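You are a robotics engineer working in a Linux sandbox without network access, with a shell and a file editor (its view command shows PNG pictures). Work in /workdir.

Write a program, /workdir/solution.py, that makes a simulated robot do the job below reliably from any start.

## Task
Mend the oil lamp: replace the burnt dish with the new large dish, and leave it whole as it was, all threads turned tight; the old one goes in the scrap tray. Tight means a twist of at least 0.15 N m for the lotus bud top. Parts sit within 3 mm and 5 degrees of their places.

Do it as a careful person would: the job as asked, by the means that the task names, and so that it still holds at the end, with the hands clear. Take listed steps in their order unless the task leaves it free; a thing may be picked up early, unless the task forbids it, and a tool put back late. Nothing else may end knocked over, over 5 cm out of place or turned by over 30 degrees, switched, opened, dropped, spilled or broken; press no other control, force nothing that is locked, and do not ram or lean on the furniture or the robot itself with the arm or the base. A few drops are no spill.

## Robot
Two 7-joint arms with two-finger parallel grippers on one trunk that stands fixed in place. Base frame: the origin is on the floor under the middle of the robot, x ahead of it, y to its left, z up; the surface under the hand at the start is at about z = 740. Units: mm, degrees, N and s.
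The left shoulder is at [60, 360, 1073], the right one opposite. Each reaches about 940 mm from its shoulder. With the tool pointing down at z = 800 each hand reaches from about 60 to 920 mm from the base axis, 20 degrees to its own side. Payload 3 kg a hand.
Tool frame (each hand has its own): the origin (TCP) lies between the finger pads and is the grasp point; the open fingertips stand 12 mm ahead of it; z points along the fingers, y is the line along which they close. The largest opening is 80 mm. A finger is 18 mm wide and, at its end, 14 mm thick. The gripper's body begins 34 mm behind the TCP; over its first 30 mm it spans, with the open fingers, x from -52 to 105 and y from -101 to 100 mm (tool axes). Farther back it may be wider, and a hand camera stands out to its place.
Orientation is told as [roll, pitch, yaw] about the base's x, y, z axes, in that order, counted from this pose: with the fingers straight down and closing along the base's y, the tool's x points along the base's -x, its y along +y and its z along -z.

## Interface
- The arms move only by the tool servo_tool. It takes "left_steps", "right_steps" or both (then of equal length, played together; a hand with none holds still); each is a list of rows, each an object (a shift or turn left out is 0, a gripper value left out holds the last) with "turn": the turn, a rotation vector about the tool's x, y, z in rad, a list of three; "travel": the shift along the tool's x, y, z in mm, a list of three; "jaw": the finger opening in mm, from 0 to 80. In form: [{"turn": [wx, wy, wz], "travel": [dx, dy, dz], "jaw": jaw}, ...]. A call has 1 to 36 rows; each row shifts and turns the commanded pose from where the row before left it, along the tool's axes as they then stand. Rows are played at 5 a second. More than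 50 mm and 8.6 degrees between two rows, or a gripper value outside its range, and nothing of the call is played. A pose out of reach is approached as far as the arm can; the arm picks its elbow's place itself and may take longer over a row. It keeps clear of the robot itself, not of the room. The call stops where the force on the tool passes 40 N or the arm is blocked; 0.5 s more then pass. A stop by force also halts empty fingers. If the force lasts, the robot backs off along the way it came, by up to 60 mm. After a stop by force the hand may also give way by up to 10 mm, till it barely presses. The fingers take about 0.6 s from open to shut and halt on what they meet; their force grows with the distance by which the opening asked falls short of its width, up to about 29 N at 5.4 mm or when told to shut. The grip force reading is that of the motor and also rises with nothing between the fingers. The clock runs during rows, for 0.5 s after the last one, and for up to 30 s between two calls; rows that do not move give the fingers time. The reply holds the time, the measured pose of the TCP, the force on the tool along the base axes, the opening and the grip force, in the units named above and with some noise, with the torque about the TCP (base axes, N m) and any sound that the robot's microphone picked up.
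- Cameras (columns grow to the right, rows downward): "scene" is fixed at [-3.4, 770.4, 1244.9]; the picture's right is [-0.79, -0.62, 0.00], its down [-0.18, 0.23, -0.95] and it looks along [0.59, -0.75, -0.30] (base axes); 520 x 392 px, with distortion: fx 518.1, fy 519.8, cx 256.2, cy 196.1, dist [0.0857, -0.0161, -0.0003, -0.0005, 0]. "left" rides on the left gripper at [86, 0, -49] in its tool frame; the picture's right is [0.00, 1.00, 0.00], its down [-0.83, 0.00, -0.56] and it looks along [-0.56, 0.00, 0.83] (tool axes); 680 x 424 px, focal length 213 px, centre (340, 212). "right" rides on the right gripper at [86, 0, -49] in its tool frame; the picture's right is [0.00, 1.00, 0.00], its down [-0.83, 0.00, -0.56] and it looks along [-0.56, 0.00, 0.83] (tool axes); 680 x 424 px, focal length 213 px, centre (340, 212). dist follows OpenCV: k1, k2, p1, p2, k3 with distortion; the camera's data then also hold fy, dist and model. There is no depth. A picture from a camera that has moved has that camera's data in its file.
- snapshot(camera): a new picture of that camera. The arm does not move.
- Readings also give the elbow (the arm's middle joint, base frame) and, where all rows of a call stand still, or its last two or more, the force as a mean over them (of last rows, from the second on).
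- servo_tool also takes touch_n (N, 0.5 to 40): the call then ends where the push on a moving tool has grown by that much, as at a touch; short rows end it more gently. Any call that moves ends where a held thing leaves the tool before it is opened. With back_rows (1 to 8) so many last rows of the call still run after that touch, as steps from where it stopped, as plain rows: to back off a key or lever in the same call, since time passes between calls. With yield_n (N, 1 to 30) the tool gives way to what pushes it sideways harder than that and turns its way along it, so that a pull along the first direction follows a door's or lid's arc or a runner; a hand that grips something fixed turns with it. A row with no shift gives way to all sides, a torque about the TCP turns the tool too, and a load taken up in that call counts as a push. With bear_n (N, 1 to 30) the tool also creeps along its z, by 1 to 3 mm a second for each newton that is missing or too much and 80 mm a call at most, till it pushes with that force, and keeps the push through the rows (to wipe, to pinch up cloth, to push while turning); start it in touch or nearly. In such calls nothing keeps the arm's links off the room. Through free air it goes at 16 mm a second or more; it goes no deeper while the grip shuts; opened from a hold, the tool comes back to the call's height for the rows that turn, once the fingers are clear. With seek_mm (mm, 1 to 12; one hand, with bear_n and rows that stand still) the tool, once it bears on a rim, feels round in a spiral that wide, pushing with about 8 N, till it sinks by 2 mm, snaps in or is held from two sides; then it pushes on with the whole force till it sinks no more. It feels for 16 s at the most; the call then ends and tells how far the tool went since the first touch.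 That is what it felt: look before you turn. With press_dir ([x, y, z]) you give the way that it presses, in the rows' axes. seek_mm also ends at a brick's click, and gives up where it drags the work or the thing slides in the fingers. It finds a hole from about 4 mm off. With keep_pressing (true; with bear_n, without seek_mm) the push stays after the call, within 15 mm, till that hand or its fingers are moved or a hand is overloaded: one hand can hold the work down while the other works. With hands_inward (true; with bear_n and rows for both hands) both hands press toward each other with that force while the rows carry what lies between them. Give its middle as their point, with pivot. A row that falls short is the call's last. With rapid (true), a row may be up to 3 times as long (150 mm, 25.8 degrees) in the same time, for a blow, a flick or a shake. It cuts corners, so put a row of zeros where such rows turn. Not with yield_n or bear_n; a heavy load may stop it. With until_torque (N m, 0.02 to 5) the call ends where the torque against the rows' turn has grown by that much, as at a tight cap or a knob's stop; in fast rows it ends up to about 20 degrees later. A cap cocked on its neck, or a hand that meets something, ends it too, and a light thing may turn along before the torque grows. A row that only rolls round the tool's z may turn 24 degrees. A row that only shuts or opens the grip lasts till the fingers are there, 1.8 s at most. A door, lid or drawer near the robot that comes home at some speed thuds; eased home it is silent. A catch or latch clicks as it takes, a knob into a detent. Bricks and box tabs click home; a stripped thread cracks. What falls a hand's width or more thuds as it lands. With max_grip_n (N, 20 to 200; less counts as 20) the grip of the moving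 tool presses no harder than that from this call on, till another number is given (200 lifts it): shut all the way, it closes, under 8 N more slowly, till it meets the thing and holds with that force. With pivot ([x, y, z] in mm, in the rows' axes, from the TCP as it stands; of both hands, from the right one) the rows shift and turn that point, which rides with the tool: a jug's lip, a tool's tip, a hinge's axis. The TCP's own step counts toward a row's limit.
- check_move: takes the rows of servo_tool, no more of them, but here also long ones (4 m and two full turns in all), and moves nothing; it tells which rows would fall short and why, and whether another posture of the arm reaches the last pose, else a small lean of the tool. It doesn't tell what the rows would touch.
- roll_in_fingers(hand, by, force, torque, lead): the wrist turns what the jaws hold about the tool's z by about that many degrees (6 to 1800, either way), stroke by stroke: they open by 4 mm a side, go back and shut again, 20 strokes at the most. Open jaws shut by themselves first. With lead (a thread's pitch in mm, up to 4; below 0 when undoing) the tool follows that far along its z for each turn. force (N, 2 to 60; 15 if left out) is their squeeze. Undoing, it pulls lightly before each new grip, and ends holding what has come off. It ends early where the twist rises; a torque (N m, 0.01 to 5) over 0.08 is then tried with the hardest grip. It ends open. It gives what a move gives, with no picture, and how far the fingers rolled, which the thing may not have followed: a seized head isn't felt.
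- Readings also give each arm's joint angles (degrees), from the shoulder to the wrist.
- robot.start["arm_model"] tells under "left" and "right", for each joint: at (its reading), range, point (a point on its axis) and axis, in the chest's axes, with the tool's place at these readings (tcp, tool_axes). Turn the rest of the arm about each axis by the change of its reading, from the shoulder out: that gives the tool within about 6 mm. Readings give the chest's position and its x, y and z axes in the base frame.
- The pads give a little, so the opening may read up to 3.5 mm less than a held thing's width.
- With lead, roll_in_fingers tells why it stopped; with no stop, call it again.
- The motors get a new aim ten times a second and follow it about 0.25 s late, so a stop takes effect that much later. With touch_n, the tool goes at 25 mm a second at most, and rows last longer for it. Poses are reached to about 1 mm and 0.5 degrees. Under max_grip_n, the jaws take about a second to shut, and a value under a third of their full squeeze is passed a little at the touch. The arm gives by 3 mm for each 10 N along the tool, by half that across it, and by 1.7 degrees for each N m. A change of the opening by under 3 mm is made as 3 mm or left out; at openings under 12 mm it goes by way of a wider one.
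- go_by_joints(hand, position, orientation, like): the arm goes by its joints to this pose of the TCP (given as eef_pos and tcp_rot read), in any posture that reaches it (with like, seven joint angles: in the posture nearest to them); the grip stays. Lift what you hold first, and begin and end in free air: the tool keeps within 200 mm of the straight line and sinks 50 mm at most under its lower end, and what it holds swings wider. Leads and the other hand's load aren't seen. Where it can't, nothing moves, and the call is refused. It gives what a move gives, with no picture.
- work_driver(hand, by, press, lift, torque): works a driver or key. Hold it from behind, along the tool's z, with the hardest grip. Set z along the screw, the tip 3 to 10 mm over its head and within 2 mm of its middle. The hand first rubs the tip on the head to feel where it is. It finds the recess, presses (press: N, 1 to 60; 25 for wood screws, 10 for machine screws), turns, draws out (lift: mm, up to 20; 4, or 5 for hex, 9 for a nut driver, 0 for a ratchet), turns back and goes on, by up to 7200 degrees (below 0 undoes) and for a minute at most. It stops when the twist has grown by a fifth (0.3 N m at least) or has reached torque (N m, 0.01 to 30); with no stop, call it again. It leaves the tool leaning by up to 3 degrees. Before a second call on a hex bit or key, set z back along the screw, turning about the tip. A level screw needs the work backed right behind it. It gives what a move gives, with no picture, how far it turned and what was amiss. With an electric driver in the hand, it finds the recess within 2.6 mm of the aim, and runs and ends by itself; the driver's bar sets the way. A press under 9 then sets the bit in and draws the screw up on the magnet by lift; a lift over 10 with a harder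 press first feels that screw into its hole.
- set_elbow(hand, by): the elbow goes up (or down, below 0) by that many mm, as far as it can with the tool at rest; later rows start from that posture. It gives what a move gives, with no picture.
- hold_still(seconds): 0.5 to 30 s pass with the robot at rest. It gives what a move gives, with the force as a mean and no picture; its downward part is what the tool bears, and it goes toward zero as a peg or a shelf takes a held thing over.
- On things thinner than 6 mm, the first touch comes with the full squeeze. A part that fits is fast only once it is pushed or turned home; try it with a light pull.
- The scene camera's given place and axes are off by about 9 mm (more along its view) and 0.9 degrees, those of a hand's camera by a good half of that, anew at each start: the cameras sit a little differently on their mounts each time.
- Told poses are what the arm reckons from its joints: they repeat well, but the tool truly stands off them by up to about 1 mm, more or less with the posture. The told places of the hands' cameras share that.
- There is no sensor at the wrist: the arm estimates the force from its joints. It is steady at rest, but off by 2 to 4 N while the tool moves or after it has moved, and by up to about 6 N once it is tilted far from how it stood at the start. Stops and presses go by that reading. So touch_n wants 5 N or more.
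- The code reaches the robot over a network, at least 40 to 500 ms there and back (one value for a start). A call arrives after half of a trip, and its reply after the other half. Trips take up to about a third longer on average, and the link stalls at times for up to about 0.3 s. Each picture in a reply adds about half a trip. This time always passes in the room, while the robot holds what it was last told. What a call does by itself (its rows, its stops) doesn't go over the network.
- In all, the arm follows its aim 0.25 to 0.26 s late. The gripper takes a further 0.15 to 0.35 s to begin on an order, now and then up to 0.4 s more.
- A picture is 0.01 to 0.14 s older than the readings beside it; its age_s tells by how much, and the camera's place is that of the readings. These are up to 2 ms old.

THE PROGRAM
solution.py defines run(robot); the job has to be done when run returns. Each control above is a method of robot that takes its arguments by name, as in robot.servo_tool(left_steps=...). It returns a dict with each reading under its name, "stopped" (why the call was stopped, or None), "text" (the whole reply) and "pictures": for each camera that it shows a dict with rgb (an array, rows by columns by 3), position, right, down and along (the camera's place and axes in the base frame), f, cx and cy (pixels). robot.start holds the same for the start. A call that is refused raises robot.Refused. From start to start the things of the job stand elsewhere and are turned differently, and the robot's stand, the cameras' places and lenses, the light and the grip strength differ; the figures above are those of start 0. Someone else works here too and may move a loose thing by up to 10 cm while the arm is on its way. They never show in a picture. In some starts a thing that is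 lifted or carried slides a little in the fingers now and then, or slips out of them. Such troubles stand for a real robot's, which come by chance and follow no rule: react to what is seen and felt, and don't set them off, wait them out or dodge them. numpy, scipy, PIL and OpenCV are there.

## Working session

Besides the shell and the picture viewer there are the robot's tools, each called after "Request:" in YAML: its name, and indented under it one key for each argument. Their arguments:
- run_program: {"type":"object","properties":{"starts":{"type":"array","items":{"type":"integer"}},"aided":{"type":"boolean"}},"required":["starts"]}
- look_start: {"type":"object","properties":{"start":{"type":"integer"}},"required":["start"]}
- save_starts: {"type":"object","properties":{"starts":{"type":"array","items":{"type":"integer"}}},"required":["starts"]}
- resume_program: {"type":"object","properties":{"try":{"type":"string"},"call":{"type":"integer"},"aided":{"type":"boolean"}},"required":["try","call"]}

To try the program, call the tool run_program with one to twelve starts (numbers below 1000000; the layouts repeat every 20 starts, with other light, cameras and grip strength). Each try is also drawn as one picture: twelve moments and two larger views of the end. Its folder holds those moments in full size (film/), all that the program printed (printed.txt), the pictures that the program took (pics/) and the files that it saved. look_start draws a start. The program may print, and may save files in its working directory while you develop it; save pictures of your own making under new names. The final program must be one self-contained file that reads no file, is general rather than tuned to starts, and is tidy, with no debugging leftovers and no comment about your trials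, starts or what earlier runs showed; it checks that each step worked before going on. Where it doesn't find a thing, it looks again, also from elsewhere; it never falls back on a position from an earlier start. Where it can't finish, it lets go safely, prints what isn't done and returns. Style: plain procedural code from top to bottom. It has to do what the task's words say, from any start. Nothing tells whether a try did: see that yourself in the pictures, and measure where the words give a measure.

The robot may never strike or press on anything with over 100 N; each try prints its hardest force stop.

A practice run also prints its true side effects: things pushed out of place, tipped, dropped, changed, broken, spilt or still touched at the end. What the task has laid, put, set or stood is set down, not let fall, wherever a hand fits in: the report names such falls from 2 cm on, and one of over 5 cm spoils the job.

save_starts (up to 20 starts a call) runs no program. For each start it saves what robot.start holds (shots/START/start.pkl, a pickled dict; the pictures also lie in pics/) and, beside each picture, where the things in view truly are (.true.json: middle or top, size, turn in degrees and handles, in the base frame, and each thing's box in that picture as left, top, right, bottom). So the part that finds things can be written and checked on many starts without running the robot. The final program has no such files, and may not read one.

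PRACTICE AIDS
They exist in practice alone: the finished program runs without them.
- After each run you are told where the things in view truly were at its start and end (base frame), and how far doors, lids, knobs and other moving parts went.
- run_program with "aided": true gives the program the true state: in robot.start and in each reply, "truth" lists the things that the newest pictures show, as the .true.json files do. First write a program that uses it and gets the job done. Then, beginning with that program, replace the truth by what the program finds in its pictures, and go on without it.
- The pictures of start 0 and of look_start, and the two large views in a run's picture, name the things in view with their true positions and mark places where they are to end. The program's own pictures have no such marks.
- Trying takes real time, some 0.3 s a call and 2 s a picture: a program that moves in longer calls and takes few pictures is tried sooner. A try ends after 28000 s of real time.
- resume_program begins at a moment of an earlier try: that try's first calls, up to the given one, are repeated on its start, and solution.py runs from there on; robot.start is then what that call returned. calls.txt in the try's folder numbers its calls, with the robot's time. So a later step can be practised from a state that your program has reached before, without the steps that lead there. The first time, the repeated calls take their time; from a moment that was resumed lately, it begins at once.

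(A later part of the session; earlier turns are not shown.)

View /workdir/view/sheet_scene_0.png

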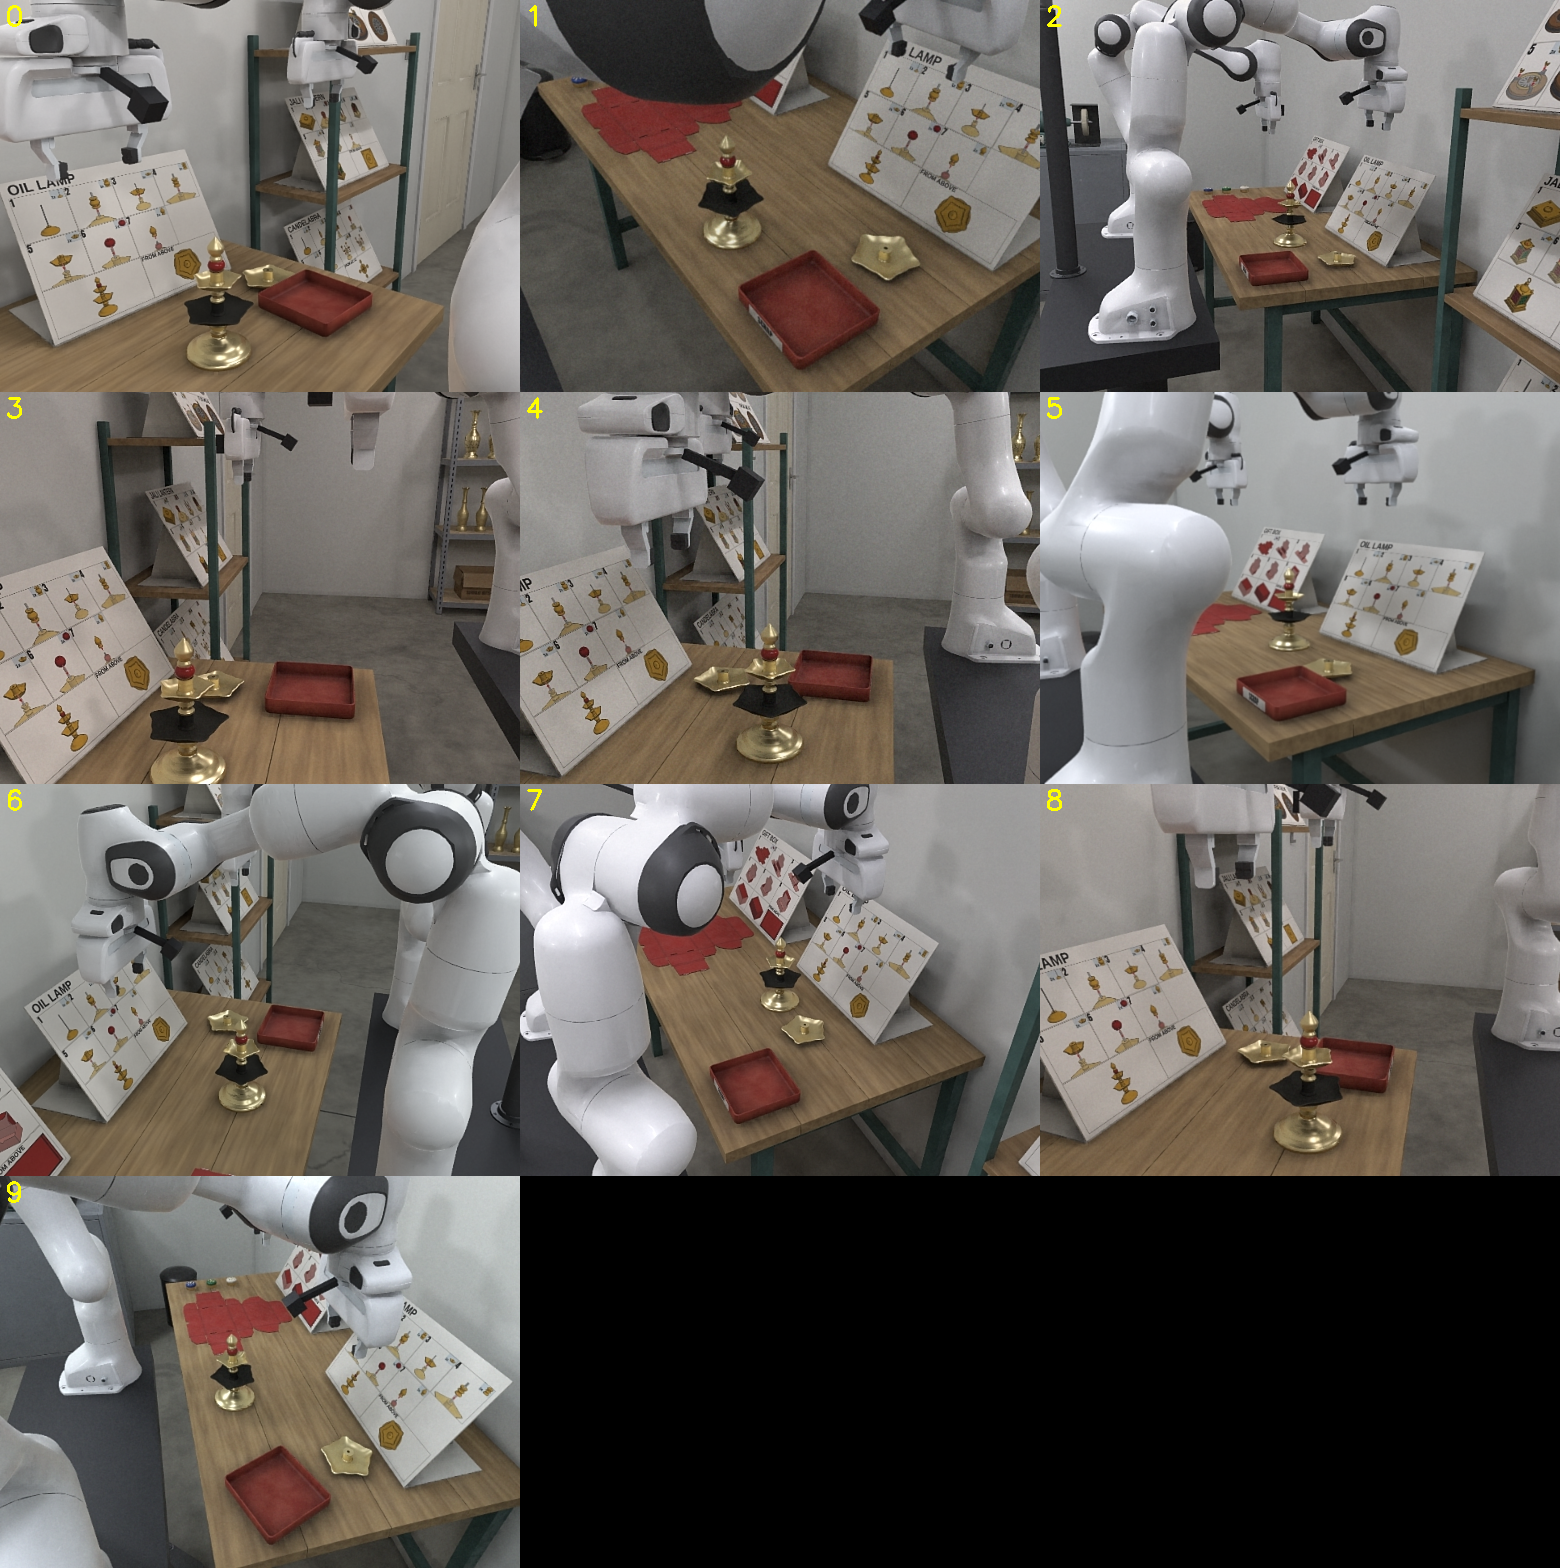

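View /workdir/view/sheet_right_0.png

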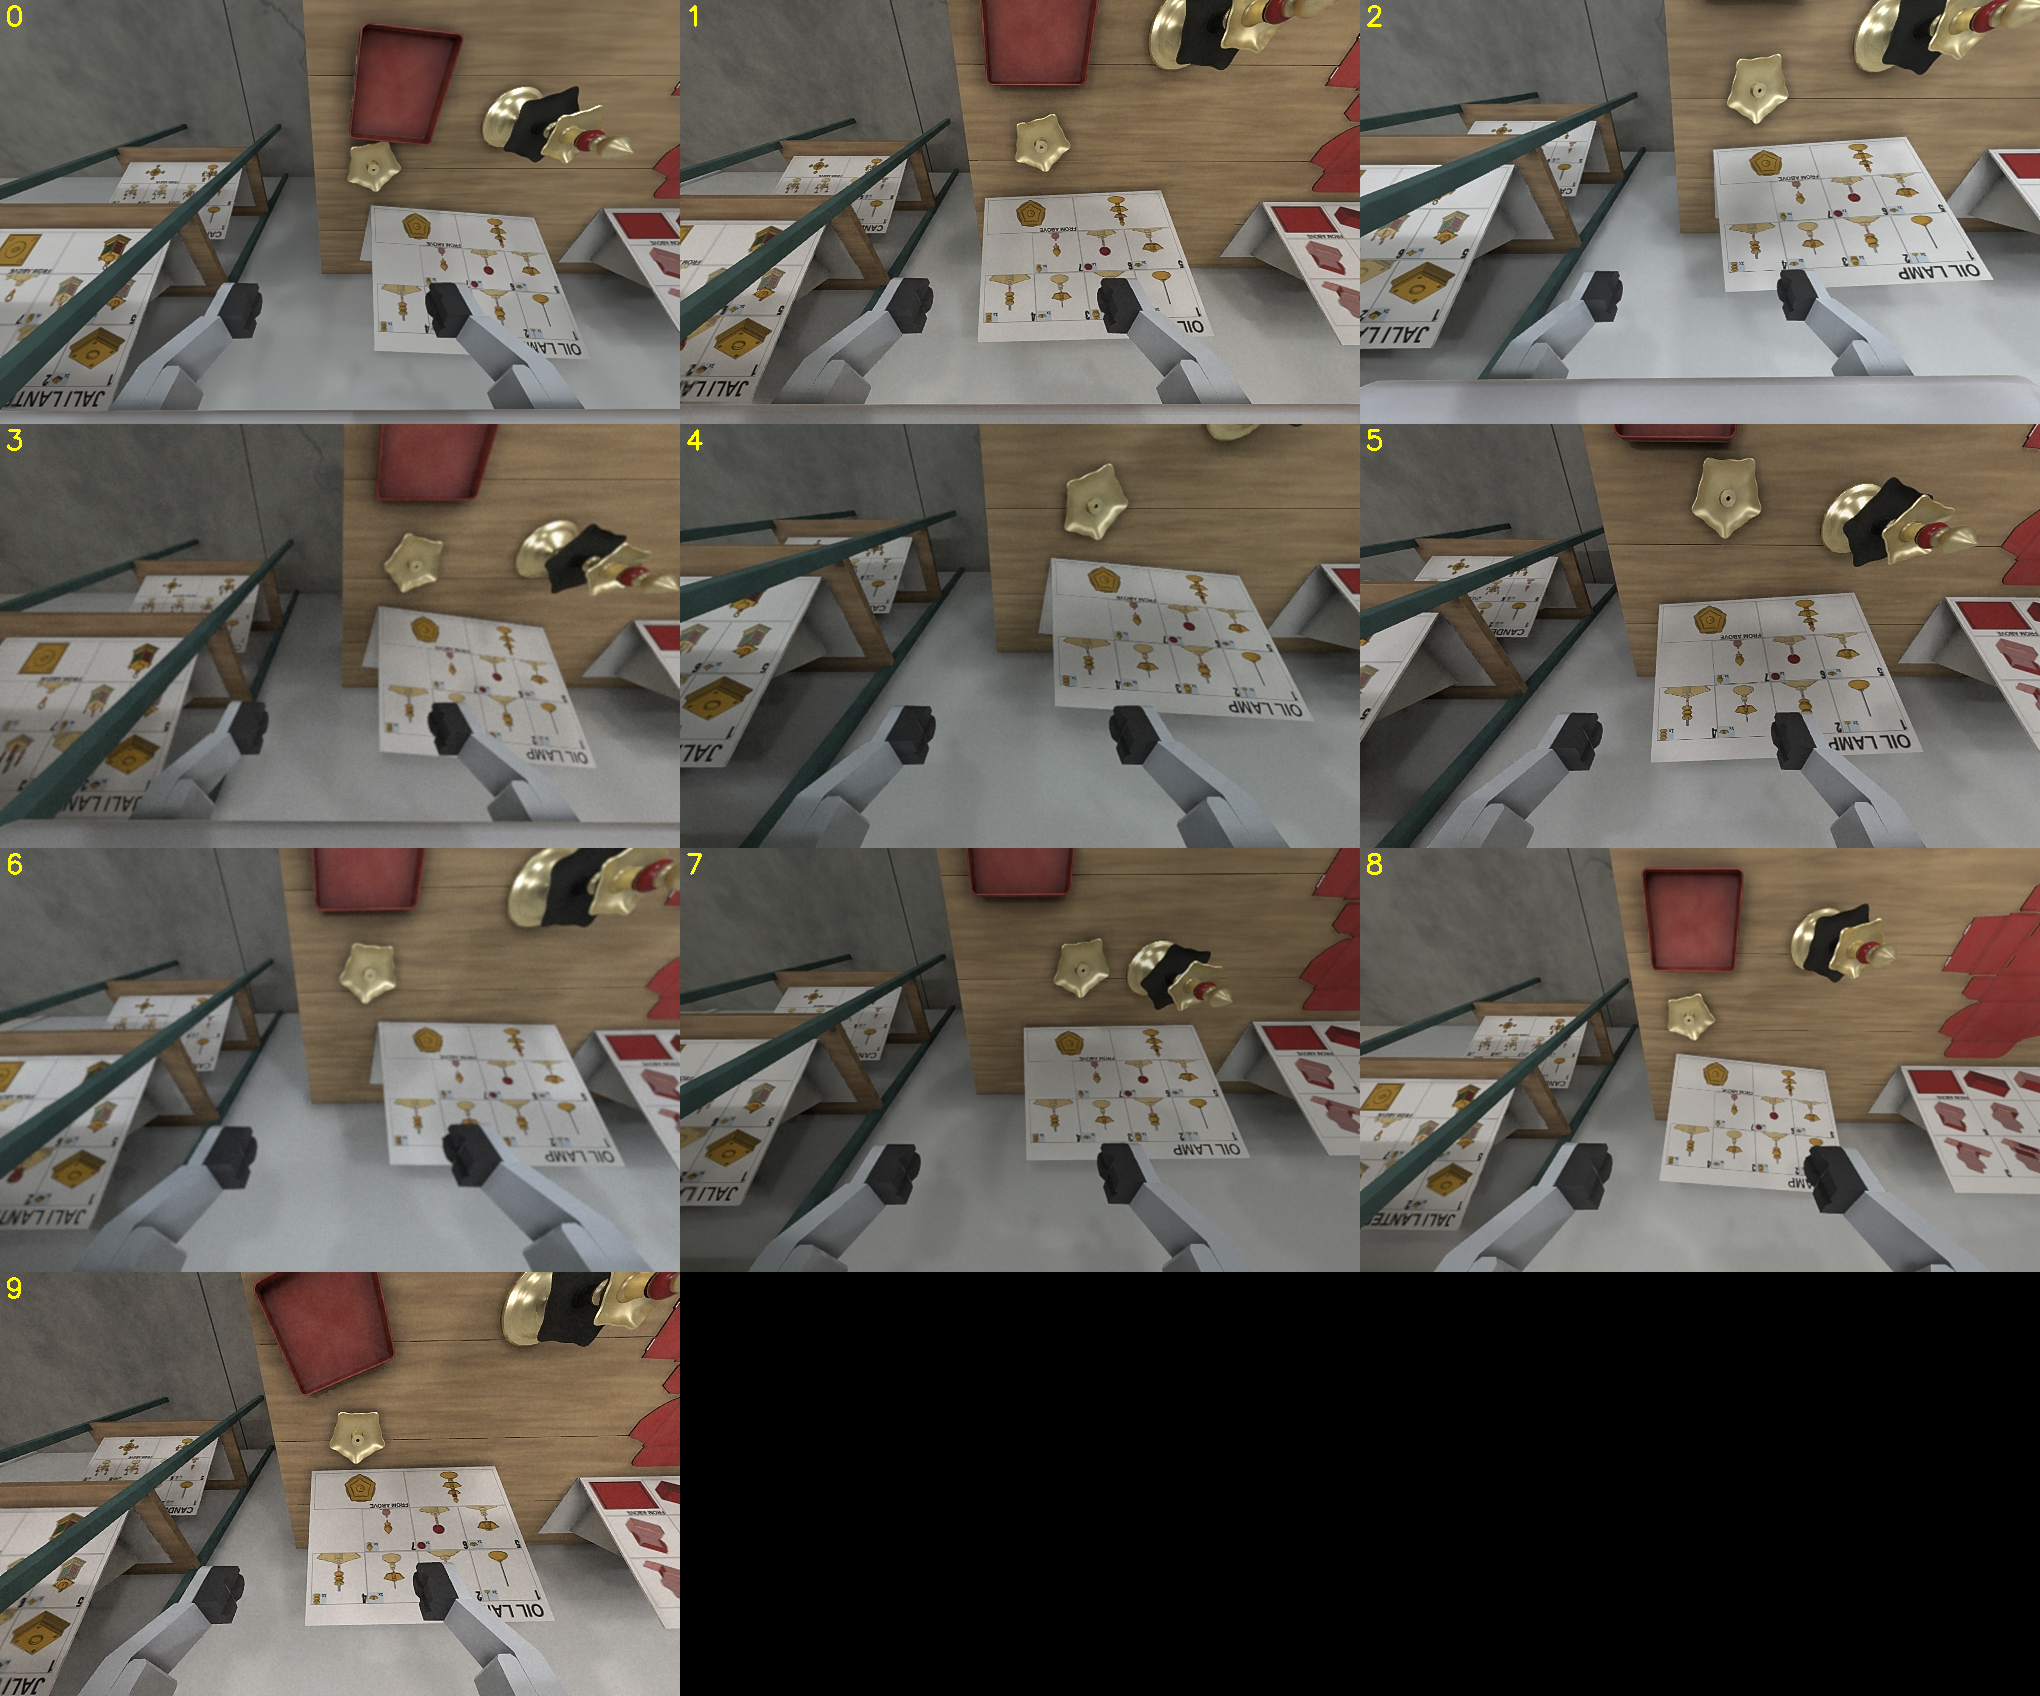

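```bash
cd /workdir; cat > lib0.py <<'E'
import numpy as np, cv2, math, pickle
from scipy.spatial.transform import Rotation as Rot
R0=np.diag([-1.,1.,-1.])
S={}
def rpy2R(r): return Rot.from_euler('xyz',r,degrees=True).as_matrix()@R0
def R2rpy(R): return Rot.from_matrix(R@R0).as_euler('xyz',degrees=True)
def upd(r):
    S['r']=r
    for k,v in r.items():
        if k!='pictures': S[k]=v
    return r
def pose(h): return np.array(S[h+'_eef_pos'],float), rpy2R(S[h+'_tcp_rot'])
def rows_to(p0,Ra,p1,Rb,step=45,ang=8):
    rv=Rot.from_matrix(Ra.T@Rb).as_rotvec()
    n=max(1,int(math.ceil(max(np.linalg.norm(p1-p0)/step,np.degrees(np.linalg.norm(rv))/ang))))
    rows=[];R=Ra
    for i in range(n):
        rows.append({'travel':[float(x) for x in R.T@((p1-p0)/n)],'turn':[float(x) for x in rv/n]})
        R=R@Rot.from_rotvec(rv/n).as_matrix()
    return rows
def move(robot,h,p,R=None,jaw=None,step=45,ang=8,**kw):
    p0,Ra=pose(h)
    if R is None: R=Ra
    rows=rows_to(p0,Ra,np.array(p,float),R,step,ang)
    if jaw is not None: rows[0]['jaw']=float(jaw)
    while rows:
        r=upd(robot.servo_tool(**{h+'_steps':rows[:36]},**kw)); rows=rows[36:]
        if r['stopped']: print('STOP',r['stopped']); break
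    print(h,'->',np.round(p,1),np.round(R2rpy(R),1),'got',S[h+'_eef_pos'],S[h+'_tcp_rot'],'F',S[h+'_wrist_force'],'t',S['clock'])
    return r
def jaw(robot,h,w,n=1,**kw):
    r=upd(robot.servo_tool(**{h+'_steps':[{'jaw':float(w)}]*n},**kw))
    print(h,'jaw',w,'gap',S[h+'_finger_gap'],S[h+'_grasp_force'],S[h+'_wrist_force'],r['stopped'])
    return r
def truth(name,r=None):
    r=r or S['r']
    for t in r['truth']:
        if t['name']==name: return t
LOG=[]
def snap(robot,cam,tag=''):
    r=robot.snapshot(camera=cam)
    LOG.append({'cam':cam,'tag':tag,'pic':r['pictures'][cam],'S':{k:v for k,v in S.items() if k not in('r','arm_model')},'truth':r.get('truth')})
    return r
def dump(): pickle.dump(LOG,open('log.pkl','wb'))
E
cat > e1.py <<'E'
def run(robot):
    upd(robot.start)
    print([ (t['name'],t.get('centre')) for t in robot.start['truth']])
    L=np.array(truth('lotus bud top',robot.start)['centre']);D=np.array(truth('large dish',robot.start)['centre'])
    r=move(robot,'right',[D[0],D[1],900],rpy2R([0,0,0]))
    print(r['text']); print(r.keys(), r['pictures'].keys())
    r=snap(robot,'right'); print(r['text'],r.keys())
    move(robot,'right',[D[0],D[1],800],rpy2R([0,0,0])); snap(robot,'right')
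    move(robot,'right',[D[0],D[1],1050],rpy2R([0,0,0]))
    move(robot,'right',[450,-300,1100],rpy2R([0,0,0]))
    move(robot,'left',[L[0],L[1],1050],rpy2R([0,0,0])); snap(robot,'left')
    move(robot,'left',[L[0],L[1],970],rpy2R([0,0,0])); snap(robot,'left')
    move(robot,'left',[L[0],L[1],1050],rpy2R([0,0,0]))
    move(robot,'left',[720,170,1050],rpy2R([0,-10,0])); snap(robot,'left')
    move(robot,'left',[720,20,1050],rpy2R([0,-10,0])); snap(robot,'left')
    move(robot,'left',[720,20,980],rpy2R([0,-10,0])); snap(robot,'left')
    move(robot,'left',[720,170,980],rpy2R([0,-10,0])); snap(robot,'left')
    move(robot,'left',[700,170,1080],rpy2R([0,0,0]))
    move(robot,'left',[L[0]-30,L[1]+200,1080],rpy2R([0,0,-90]))
    move(robot,'left',[L[0],L[1]+110,880],rpy2R([0,0,0])if 0 else Rot.from_euler('x',-45,degrees=True).as_matrix()@rpy2R([0,0,-90])); snap(robot,'left')
    move(robot,'left',[L[0],L[1]+85,830]); snap(robot,'left')
    move(robot,'left',[L[0],L[1]+85,900]); snap(robot,'left')
    dump()
E
cat lib0.py e1.py > solution.py
```

```text
(no output)
```

Request:
run_program:
  starts: [0]
  aided: true

```text
start 0: the program ran to its end; ended at 30 s after 27 calls; force stops 0; side effects: none; picture: runs/002_start0/film.png
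truly, at the start (base frame, mm): oil lamp foot middle [542.0, 201.0, 830.0], turned 108.0 degrees; lamp stem middle [542.0, 201.0, 793.0], turned 108.0 degrees; large dish middle [642.0, -61.0, 754.0], turned 103.0 degrees; lamp spool middle [542.0, 201.0, 850.0], turned 108.0 degrees; small dish middle [545.0, 202.0, 877.0], turned 108.0 degrees; red enamel bead middle [542.0, 201.0, 900.0], turned 108.0 degrees; lotus bud top middle [542.0, 201.0, 929.0], turned 108.0 degrees; burnt dish middle [547.0, 203.0, 823.0], turned 108.0 degrees; scrap top [495.0, -29.0, 744.0], turned -5.0 degrees; red gift box right inner wall middle [453.0, 509.0, 741.0], turned to 0.0 degrees (shut 90.0, open 0.0); red gift box right wall top middle [453.0, 540.0, 741.0], turned to 0.0 degrees (shut 90.0, open 0.0); scrap tray middle [495.0, -29.0, 755.0], turned -5.0 degrees; red gift box right outer wall middle [453.0, 573.0, 741.0], turned to -0.0 degrees (shut 90.0, open 0.0); red gift box right back ear middle [535.0, 582.0, 741.0], turned to 0.0 degrees (shut 90.0, open 0.0); red gift box right front ear middle [372.0, 582.0, 741.0], turned to -0.0 degrees (shut 90.0, open 0.0); red gift box right lid wing middle [618.0, 592.0, 741.0], turned to 0.0 degrees (shut 90.0, open 0.0)
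truly, at the end (base frame, mm): oil lamp foot middle [542.0, 201.0, 830.0], turned 108.0 degrees; lamp stem middle [542.0, 201.0, 793.0], turned 108.0 degrees; large dish middle [642.0, -61.0, 754.0], turned 103.0 degrees; lamp spool middle [542.0, 201.0, 850.0], turned 108.0 degrees; small dish middle [545.0, 202.0, 877.0], turned 108.0 degrees; red enamel bead middle [542.0, 201.0, 900.0], turned 108.0 degrees; lotus bud top middle [542.0, 201.0, 929.0], turned 108.0 degrees; burnt dish middle [547.0, 203.0, 823.0], turned 108.0 degrees; scrap top [495.0, -29.0, 744.0], turned -5.0 degrees; oil lamp leaflet middle [853.0, 144.0, 873.0], turned -95.0 degrees; scrap tray middle [495.0, -29.0, 755.0], turned -5.0 degrees
truly, parts that move: red gift box right inner wall turns from 90 (shut) to 0 (open) degrees: 0 at the start, 0 to 0 on the way, 0 at the end; red gift box right wall top turns from 90 (shut) to 0 (open) degrees: 0 at the start, 0 to 0 on the way, 0 at the end; red gift box right outer wall turns from 90 (shut) to 0 (open) degrees: -0 at the start, -0 to -0 on the way, -0 at the end; red gift box right back ear turns from 90 (shut) to 0 (open) degrees: 0 at the start, 0 to 0 on the way, 0 at the end; red gift box right front ear turns from 90 (shut) to 0 (open) degrees: -0 at the start, -0 to -0 on the way, -0 at the end; red gift box right lid wing turns from 90 (shut) to 0 (open) degrees: 0 at the start, 0 to 0 on the way, 0 at the end
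rasp_force: 0.1
right_joint angles: [21.8, 29.9, 6.0, 103.0, -4.0, 47.5, 29.6]
right_elbow: [269.2, -267.0, 1306.0]
right joints allow a turn about the tool's z of: [120.0, -260.0]
chest position: [0.2, -0.0, 1073.0]
chest axes: [[1.0, 0.0001, -0.0002], [-0.0001, 1.0, 0.0], [0.0002, 0.0, 1.0]]
dict_keys(['stopped', 'text', 'clock', 'left_eef_pos', 'left_tcp_rot', 'left_wrist_force', 'left_wrist_torque', 'left_finger_gap', 'left_grasp_force', 'left_joint angles', 'left_elbow', 'right_eef_pos', 'right_tcp_rot', 'right_wrist_force', 'right_wrist_torque', 'right_finger_gap', 'right_grasp_force', 'right_joint angles', 'right_elbow', "right joints allow a turn about the tool's z of", 'chest position', 'chest axes', 'truth', 'pictures']) dict_keys([])
taken dict_keys(['stopped', 'text', 'taken', 'truth', 'pictures'])
right -> [642. -61. 800.] [0. 0. 0.] got [642.3, -60.8, 800.6] [0.0, 0.1, 0.1] F [0.6, 0.0, 0.5] t 3.6
right -> [ 642.  -61. 1050.] [0. 0. 0.] got [640.9, -61.7, 1050.0] [0.1, -0.2, -0.4] F [-0.2, 0.1, -0.5] t 5.8
right -> [ 450 -300 1100] [0. 0. 0.] got [451.4, -299.4, 1099.7] [-0.1, -0.1, 0.2] F [-0.6, -0.7, -1.2] t 8.6
left -> [ 542.  201. 1050.] [0. 0. 0.] got [541.7, 200.3, 1049.4] [0.1, 0.0, 0.0] F [-1.0, -1.9, -1.0] t 10.7
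left -> [542. 201. 970.] [0. 0. 0.] got [541.7, 201.3, 970.0] [0.0, 0.0, 0.1] F [0.5, 1.0, -0.5] t 12.2
left -> [ 542.  201. 1050.] [0. 0. 0.] got [542.1, 201.1, 1050.6] [0.0, -0.1, 0.1] F [0.7, -0.5, -1.6] t 13.6
left -> [ 720  170 1050] [  0. -10.   0.] got [719.7, 170.2, 1048.7] [0.2, -9.7, -0.1] F [-0.5, -1.2, 0.7] t 15.3
left -> [ 720   20 1050] [  0. -10.   0.] got [719.4, 19.4, 1051.4] [-0.1, -10.1, -0.3] F [1.6, 0.5, -1.8] t 17.1
left -> [720  20 980] [  0. -10.   0.] got [720.4, 19.7, 979.9] [-0.2, -10.2, 0.1] F [-1.8, -1.1, -0.1] t 18.5
left -> [720 170 980] [  0. -10.   0.] got [719.5, 169.4, 980.8] [-0.1, -10.1, -0.2] F [-1.5, -2.9, -1.0] t 20.3
left -> [ 700  170 1080] [0. 0. 0.] got [700.7, 170.4, 1079.2] [0.2, 0.0, 0.1] F [0.5, -1.0, -0.4] t 21.9
left -> [ 512.  401. 1080.] [  0.   0. -90.] got [510.7, 399.8, 1081.2] [0.0, -0.2, -90.1] F [1.9, -2.0, 0.3] t 25.0
left -> [542. 311. 880.] [ -0. -45. -90.] got [542.4, 311.6, 879.6] [-0.3, -44.7, -89.5] F [0.0, -1.6, -0.8] t 26.9
left -> [542. 286. 830.] [ -0.3 -44.7 -89.5] got [541.2, 286.5, 830.0] [-0.4, -44.8, -89.4] F [-0.3, -2.3, 0.4] t 28.3
left -> [542. 286. 900.] [ -0.4 -44.8 -89.4] got [542.2, 286.4, 900.0] [-0.5, -44.6, -89.2] F [-0.6, -0.9, -1.4] t 29.7
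```

```bash
cd /workdir; ls runs/002_start0 runs/002_start0/pics; cat runs/002_start0/calls.txt | head; head -40 runs/002_start0/printed.txt | cut -c1-300
```

```text
runs/002_start0:
calls.txt
film
film.png
log.pkl
pics
printed.txt
solution.py

runs/002_start0/pics:
000_left.json
000_left.png
000_right.json
000_right.png
000_scene.json
000_scene.png
002_right.json
002_right.png
004_right.json
004_right.png
009_left.json
009_left.png
012_left.json
012_left.png
015_left.json
015_left.png
018_left.json
018_left.png
020_left.json
020_left.png
022_left.json
022_left.png
027_left.json
027_left.png
029_left.json
029_left.png
031_left.json
031_left.png
1 2.0 s servo_tool
2 2.2 s snapshot
3 3.6 s servo_tool
4 3.8 s snapshot
5 5.8 s servo_tool
6 8.6 s servo_tool
7 10.7 s servo_tool
8 10.9 s snapshot
9 12.2 s servo_tool
10 12.4 s snapshot
[('oil lamp foot', [542.0, 201.0, 830.0]), ('lamp stem', [542.0, 201.0, 793.0]), ('large dish', [642.0, -61.0, 754.0]), ('lamp spool', [542.0, 201.0, 850.0]), ('small dish', [545.0, 202.0, 877.0]), ('red enamel bead', [542.0, 201.0, 900.0]), ('lotus bud top', [542.0, 201.0, 929.0]), ('burnt dish', [
right -> [642. -61. 900.] [0. 0. 0.] got [641.8, -60.9, 899.3] [-0.1, 0.1, 0.1] F [0.1, -0.5, -0.3] t 2.0
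clock: 2.0
left_eef_pos: [489.0, 440.5, 1124.7]
left_tcp_rot: [0.1, 0.0, 0.1]
left_wrist_force: [0.4, -0.2, -0.3]
left_wrist_torque: [0.13, 0.11, -0.06]
left_finger_gap: 80.0
left_grasp_force: 0.0
left_joint angles: [-10.9, -21.5, 0.3, 133.2, 0.1, 68.2, -10.6]
left_elbow: [22.0, 352.1, 1396.9]
right_eef_pos: [641.8, -60.9, 899.3]
right_tcp_rot: [-0.1, 0.1, 0.1]
right_wrist_force: [0.1, -0.5, -0.3]
right_wrist_torque: [-0.02, -0.17, 0.0]
right_finger_gap: 80.0
right_grasp_force: 0.1
right_joint angles: [21.8, 29.9, 6.0, 103.0, -4.0, 47.5, 29.6]
right_elbow: [269.2, -267.0, 1306.0]
right joints allow a turn about the tool's z of: [120.0, -260.0]
chest position: [0.2, -0.0, 1073.0]
chest axes: [[1.0, 0.0001, -0.0002], [-0.0001, 1.0, 0.0], [0.0002, 0.0, 1.0]]
dict_keys(['stopped', 'text', 'clock', 'left_eef_pos', 'left_tcp_rot', 'left_wrist_force', 'left_wrist_torque', 'left_finger_gap', 'left_grasp_force', 'left_joint angles', 'left_elbow', 'right_eef_pos', 'right_tcp_rot', 'right_wrist_force', 'right_wrist_torque', 'right_finger_gap', 'right_grasp_forc
taken dict_keys(['stopped', 'text', 'taken', 'truth', 'pictures'])
right -> [642. -61. 800.] [0. 0. 0.] got [642.3, -60.8, 800.6] [0.0, 0.1, 0.1] F [0.6, 0.0, 0.5] t 3.6
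right -> [ 642.  -61. 1050.] [0. 0. 0.] got [640.9, -61.7, 1050.0] [0.1, -0.2, -0.4] F [-0.2, 0.1, -0.5] t 5.8
right -> [ 450 -300 1100] [0. 0. 0.] got [451.4, -299.4, 1099.7] [-0.1, -0.1, 0.2] F [-0.6, -0.7, -1.2] t 8.6
left -> [ 542.  201. 1050.] [0. 0. 0.] got [541.7, 200.3, 1049.4] [0.1, 0.0, 0.0] F [-1.0, -1.9, -1.0] t 10.7
left -> [542. 201. 970.] [0. 0. 0.] got [541.7, 201.3, 970.0] [0.0, 0.0, 0.1] F [0.5, 1.0, -0.5] t 12.2
left -> [ 542.  201. 1050.] [0. 0. 0.] got [542.1, 201.1, 1050.6] [0.0, -0.1, 0.1] F [0.7, -0.5, -1.6] t 13.6
left -> [ 720  170 1050] [  0. -10.   0.] got [719.7, 170.2, 1048.7] [0.2, -9.7, -0.1] F [-0.5, -1.2, 0.7] t 15.3
left -> [ 720   20 1050] [  0. -10.   0.] got [719.4, 19.4, 1051.4] [-0.1, -10.1, -0.3] F [1.6, 0.5, -1.8] t 17.1
left -> [720  20 980] [  0. -10.   0.] got [720.4, 19.7, 979.9] [-0.2, -10.2, 0.1] F [-1.8, -1.1, -0.1] t 18.5
left -> [720 170 980] [  0. -10.   0.] got [719.5, 169.4, 980.8] [-0.1, -10.1, -0.2] F [-1.5, -2.9, -1.0] t 20.3
left -> [ 700  170 1080] [0. 0. 0.] got [700.7, 170.4, 1079.2] [0.2, 0.0, 0.1] F [0.5, -1.0, -0.4] t 21.9
left -> [ 512.  401. 1080.] [  0.   0. -90.] got [510.7, 399.8, 1081.2] [0.0, -0.2, -90.1] F [1.9, -2.0, 0.3] t 25.0
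left -> [542. 311. 880.] [ -0. -45. -90.] got [542.4, 311.6, 879.6] [-0.3, -44.7, -89.5] F [0.0, -1.6, -0.8] t 26.9
left -> [542. 286. 830.] [ -0.3 -44.7 -89.5] got [541.2, 286.5, 830.0] [-0.4, -44.8, -89.4] F [-0.3, -2.3, 0.4] t 28.3
left -> [542. 286. 900.] [ -0.4 -44.8 -89.4] got [542.2, 286.4, 900.0] [-0.5, -44.6, -89.2] F [-0.6, -0.9, -1.4] t 29.7
```

```bash
cd /workdir; cat > mont.py <<'E'
import sys,cv2,numpy as np
# mont.py out cols scale rot files...
out=sys.argv[1];cols=int(sys.argv[2]);sc=float(sys.argv[3]);rot=int(sys.argv[4])
ims=[]
for f in sys.argv[5:]:
    crop=None
    if ':' in f: f,c=f.split(':'); crop=[int(x) for x in c.split(',')]
    im=cv2.imread(f)
    if crop: im=im[crop[1]:crop[3],crop[0]:crop[2]]
    if rot: im=im[::-1,::-1]
    im=cv2.resize(np.ascontiguousarray(im),None,fx=sc,fy=sc,interpolation=cv2.INTER_CUBIC if sc>1 else cv2.INTER_AREA)
    cv2.putText(im,f.split('/')[-1][:-4],(3,14),0,0.45,(0,255,255),1)
    ims.append(im)
H=max(i.shape[0] for i in ims);W=max(i.shape[1] for i in ims)
ims=[cv2.copyMakeBorder(i,0,H-i.shape[0],0,W-i.shape[1],cv2.BORDER_CONSTANT) for i in ims]
while len(ims)%cols: ims.append(np.zeros_like(ims[0]))
cv2.imwrite(out,np.vstack([np.hstack(ims[i:i+cols]) for i in range(0,len(ims),cols)]))
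E
P=runs/002_start0/pics; python3 mont.py view/a.png 1 2 1 $P/020_left.png $P/022_left.png; python3 mont.py view/b.png 2 1.3 1 $P/004_right.png $P/012_left.png $P/027_left.png $P/029_left.png $P/031_left.png $P/009_left.png
```

```text
(no output)
```

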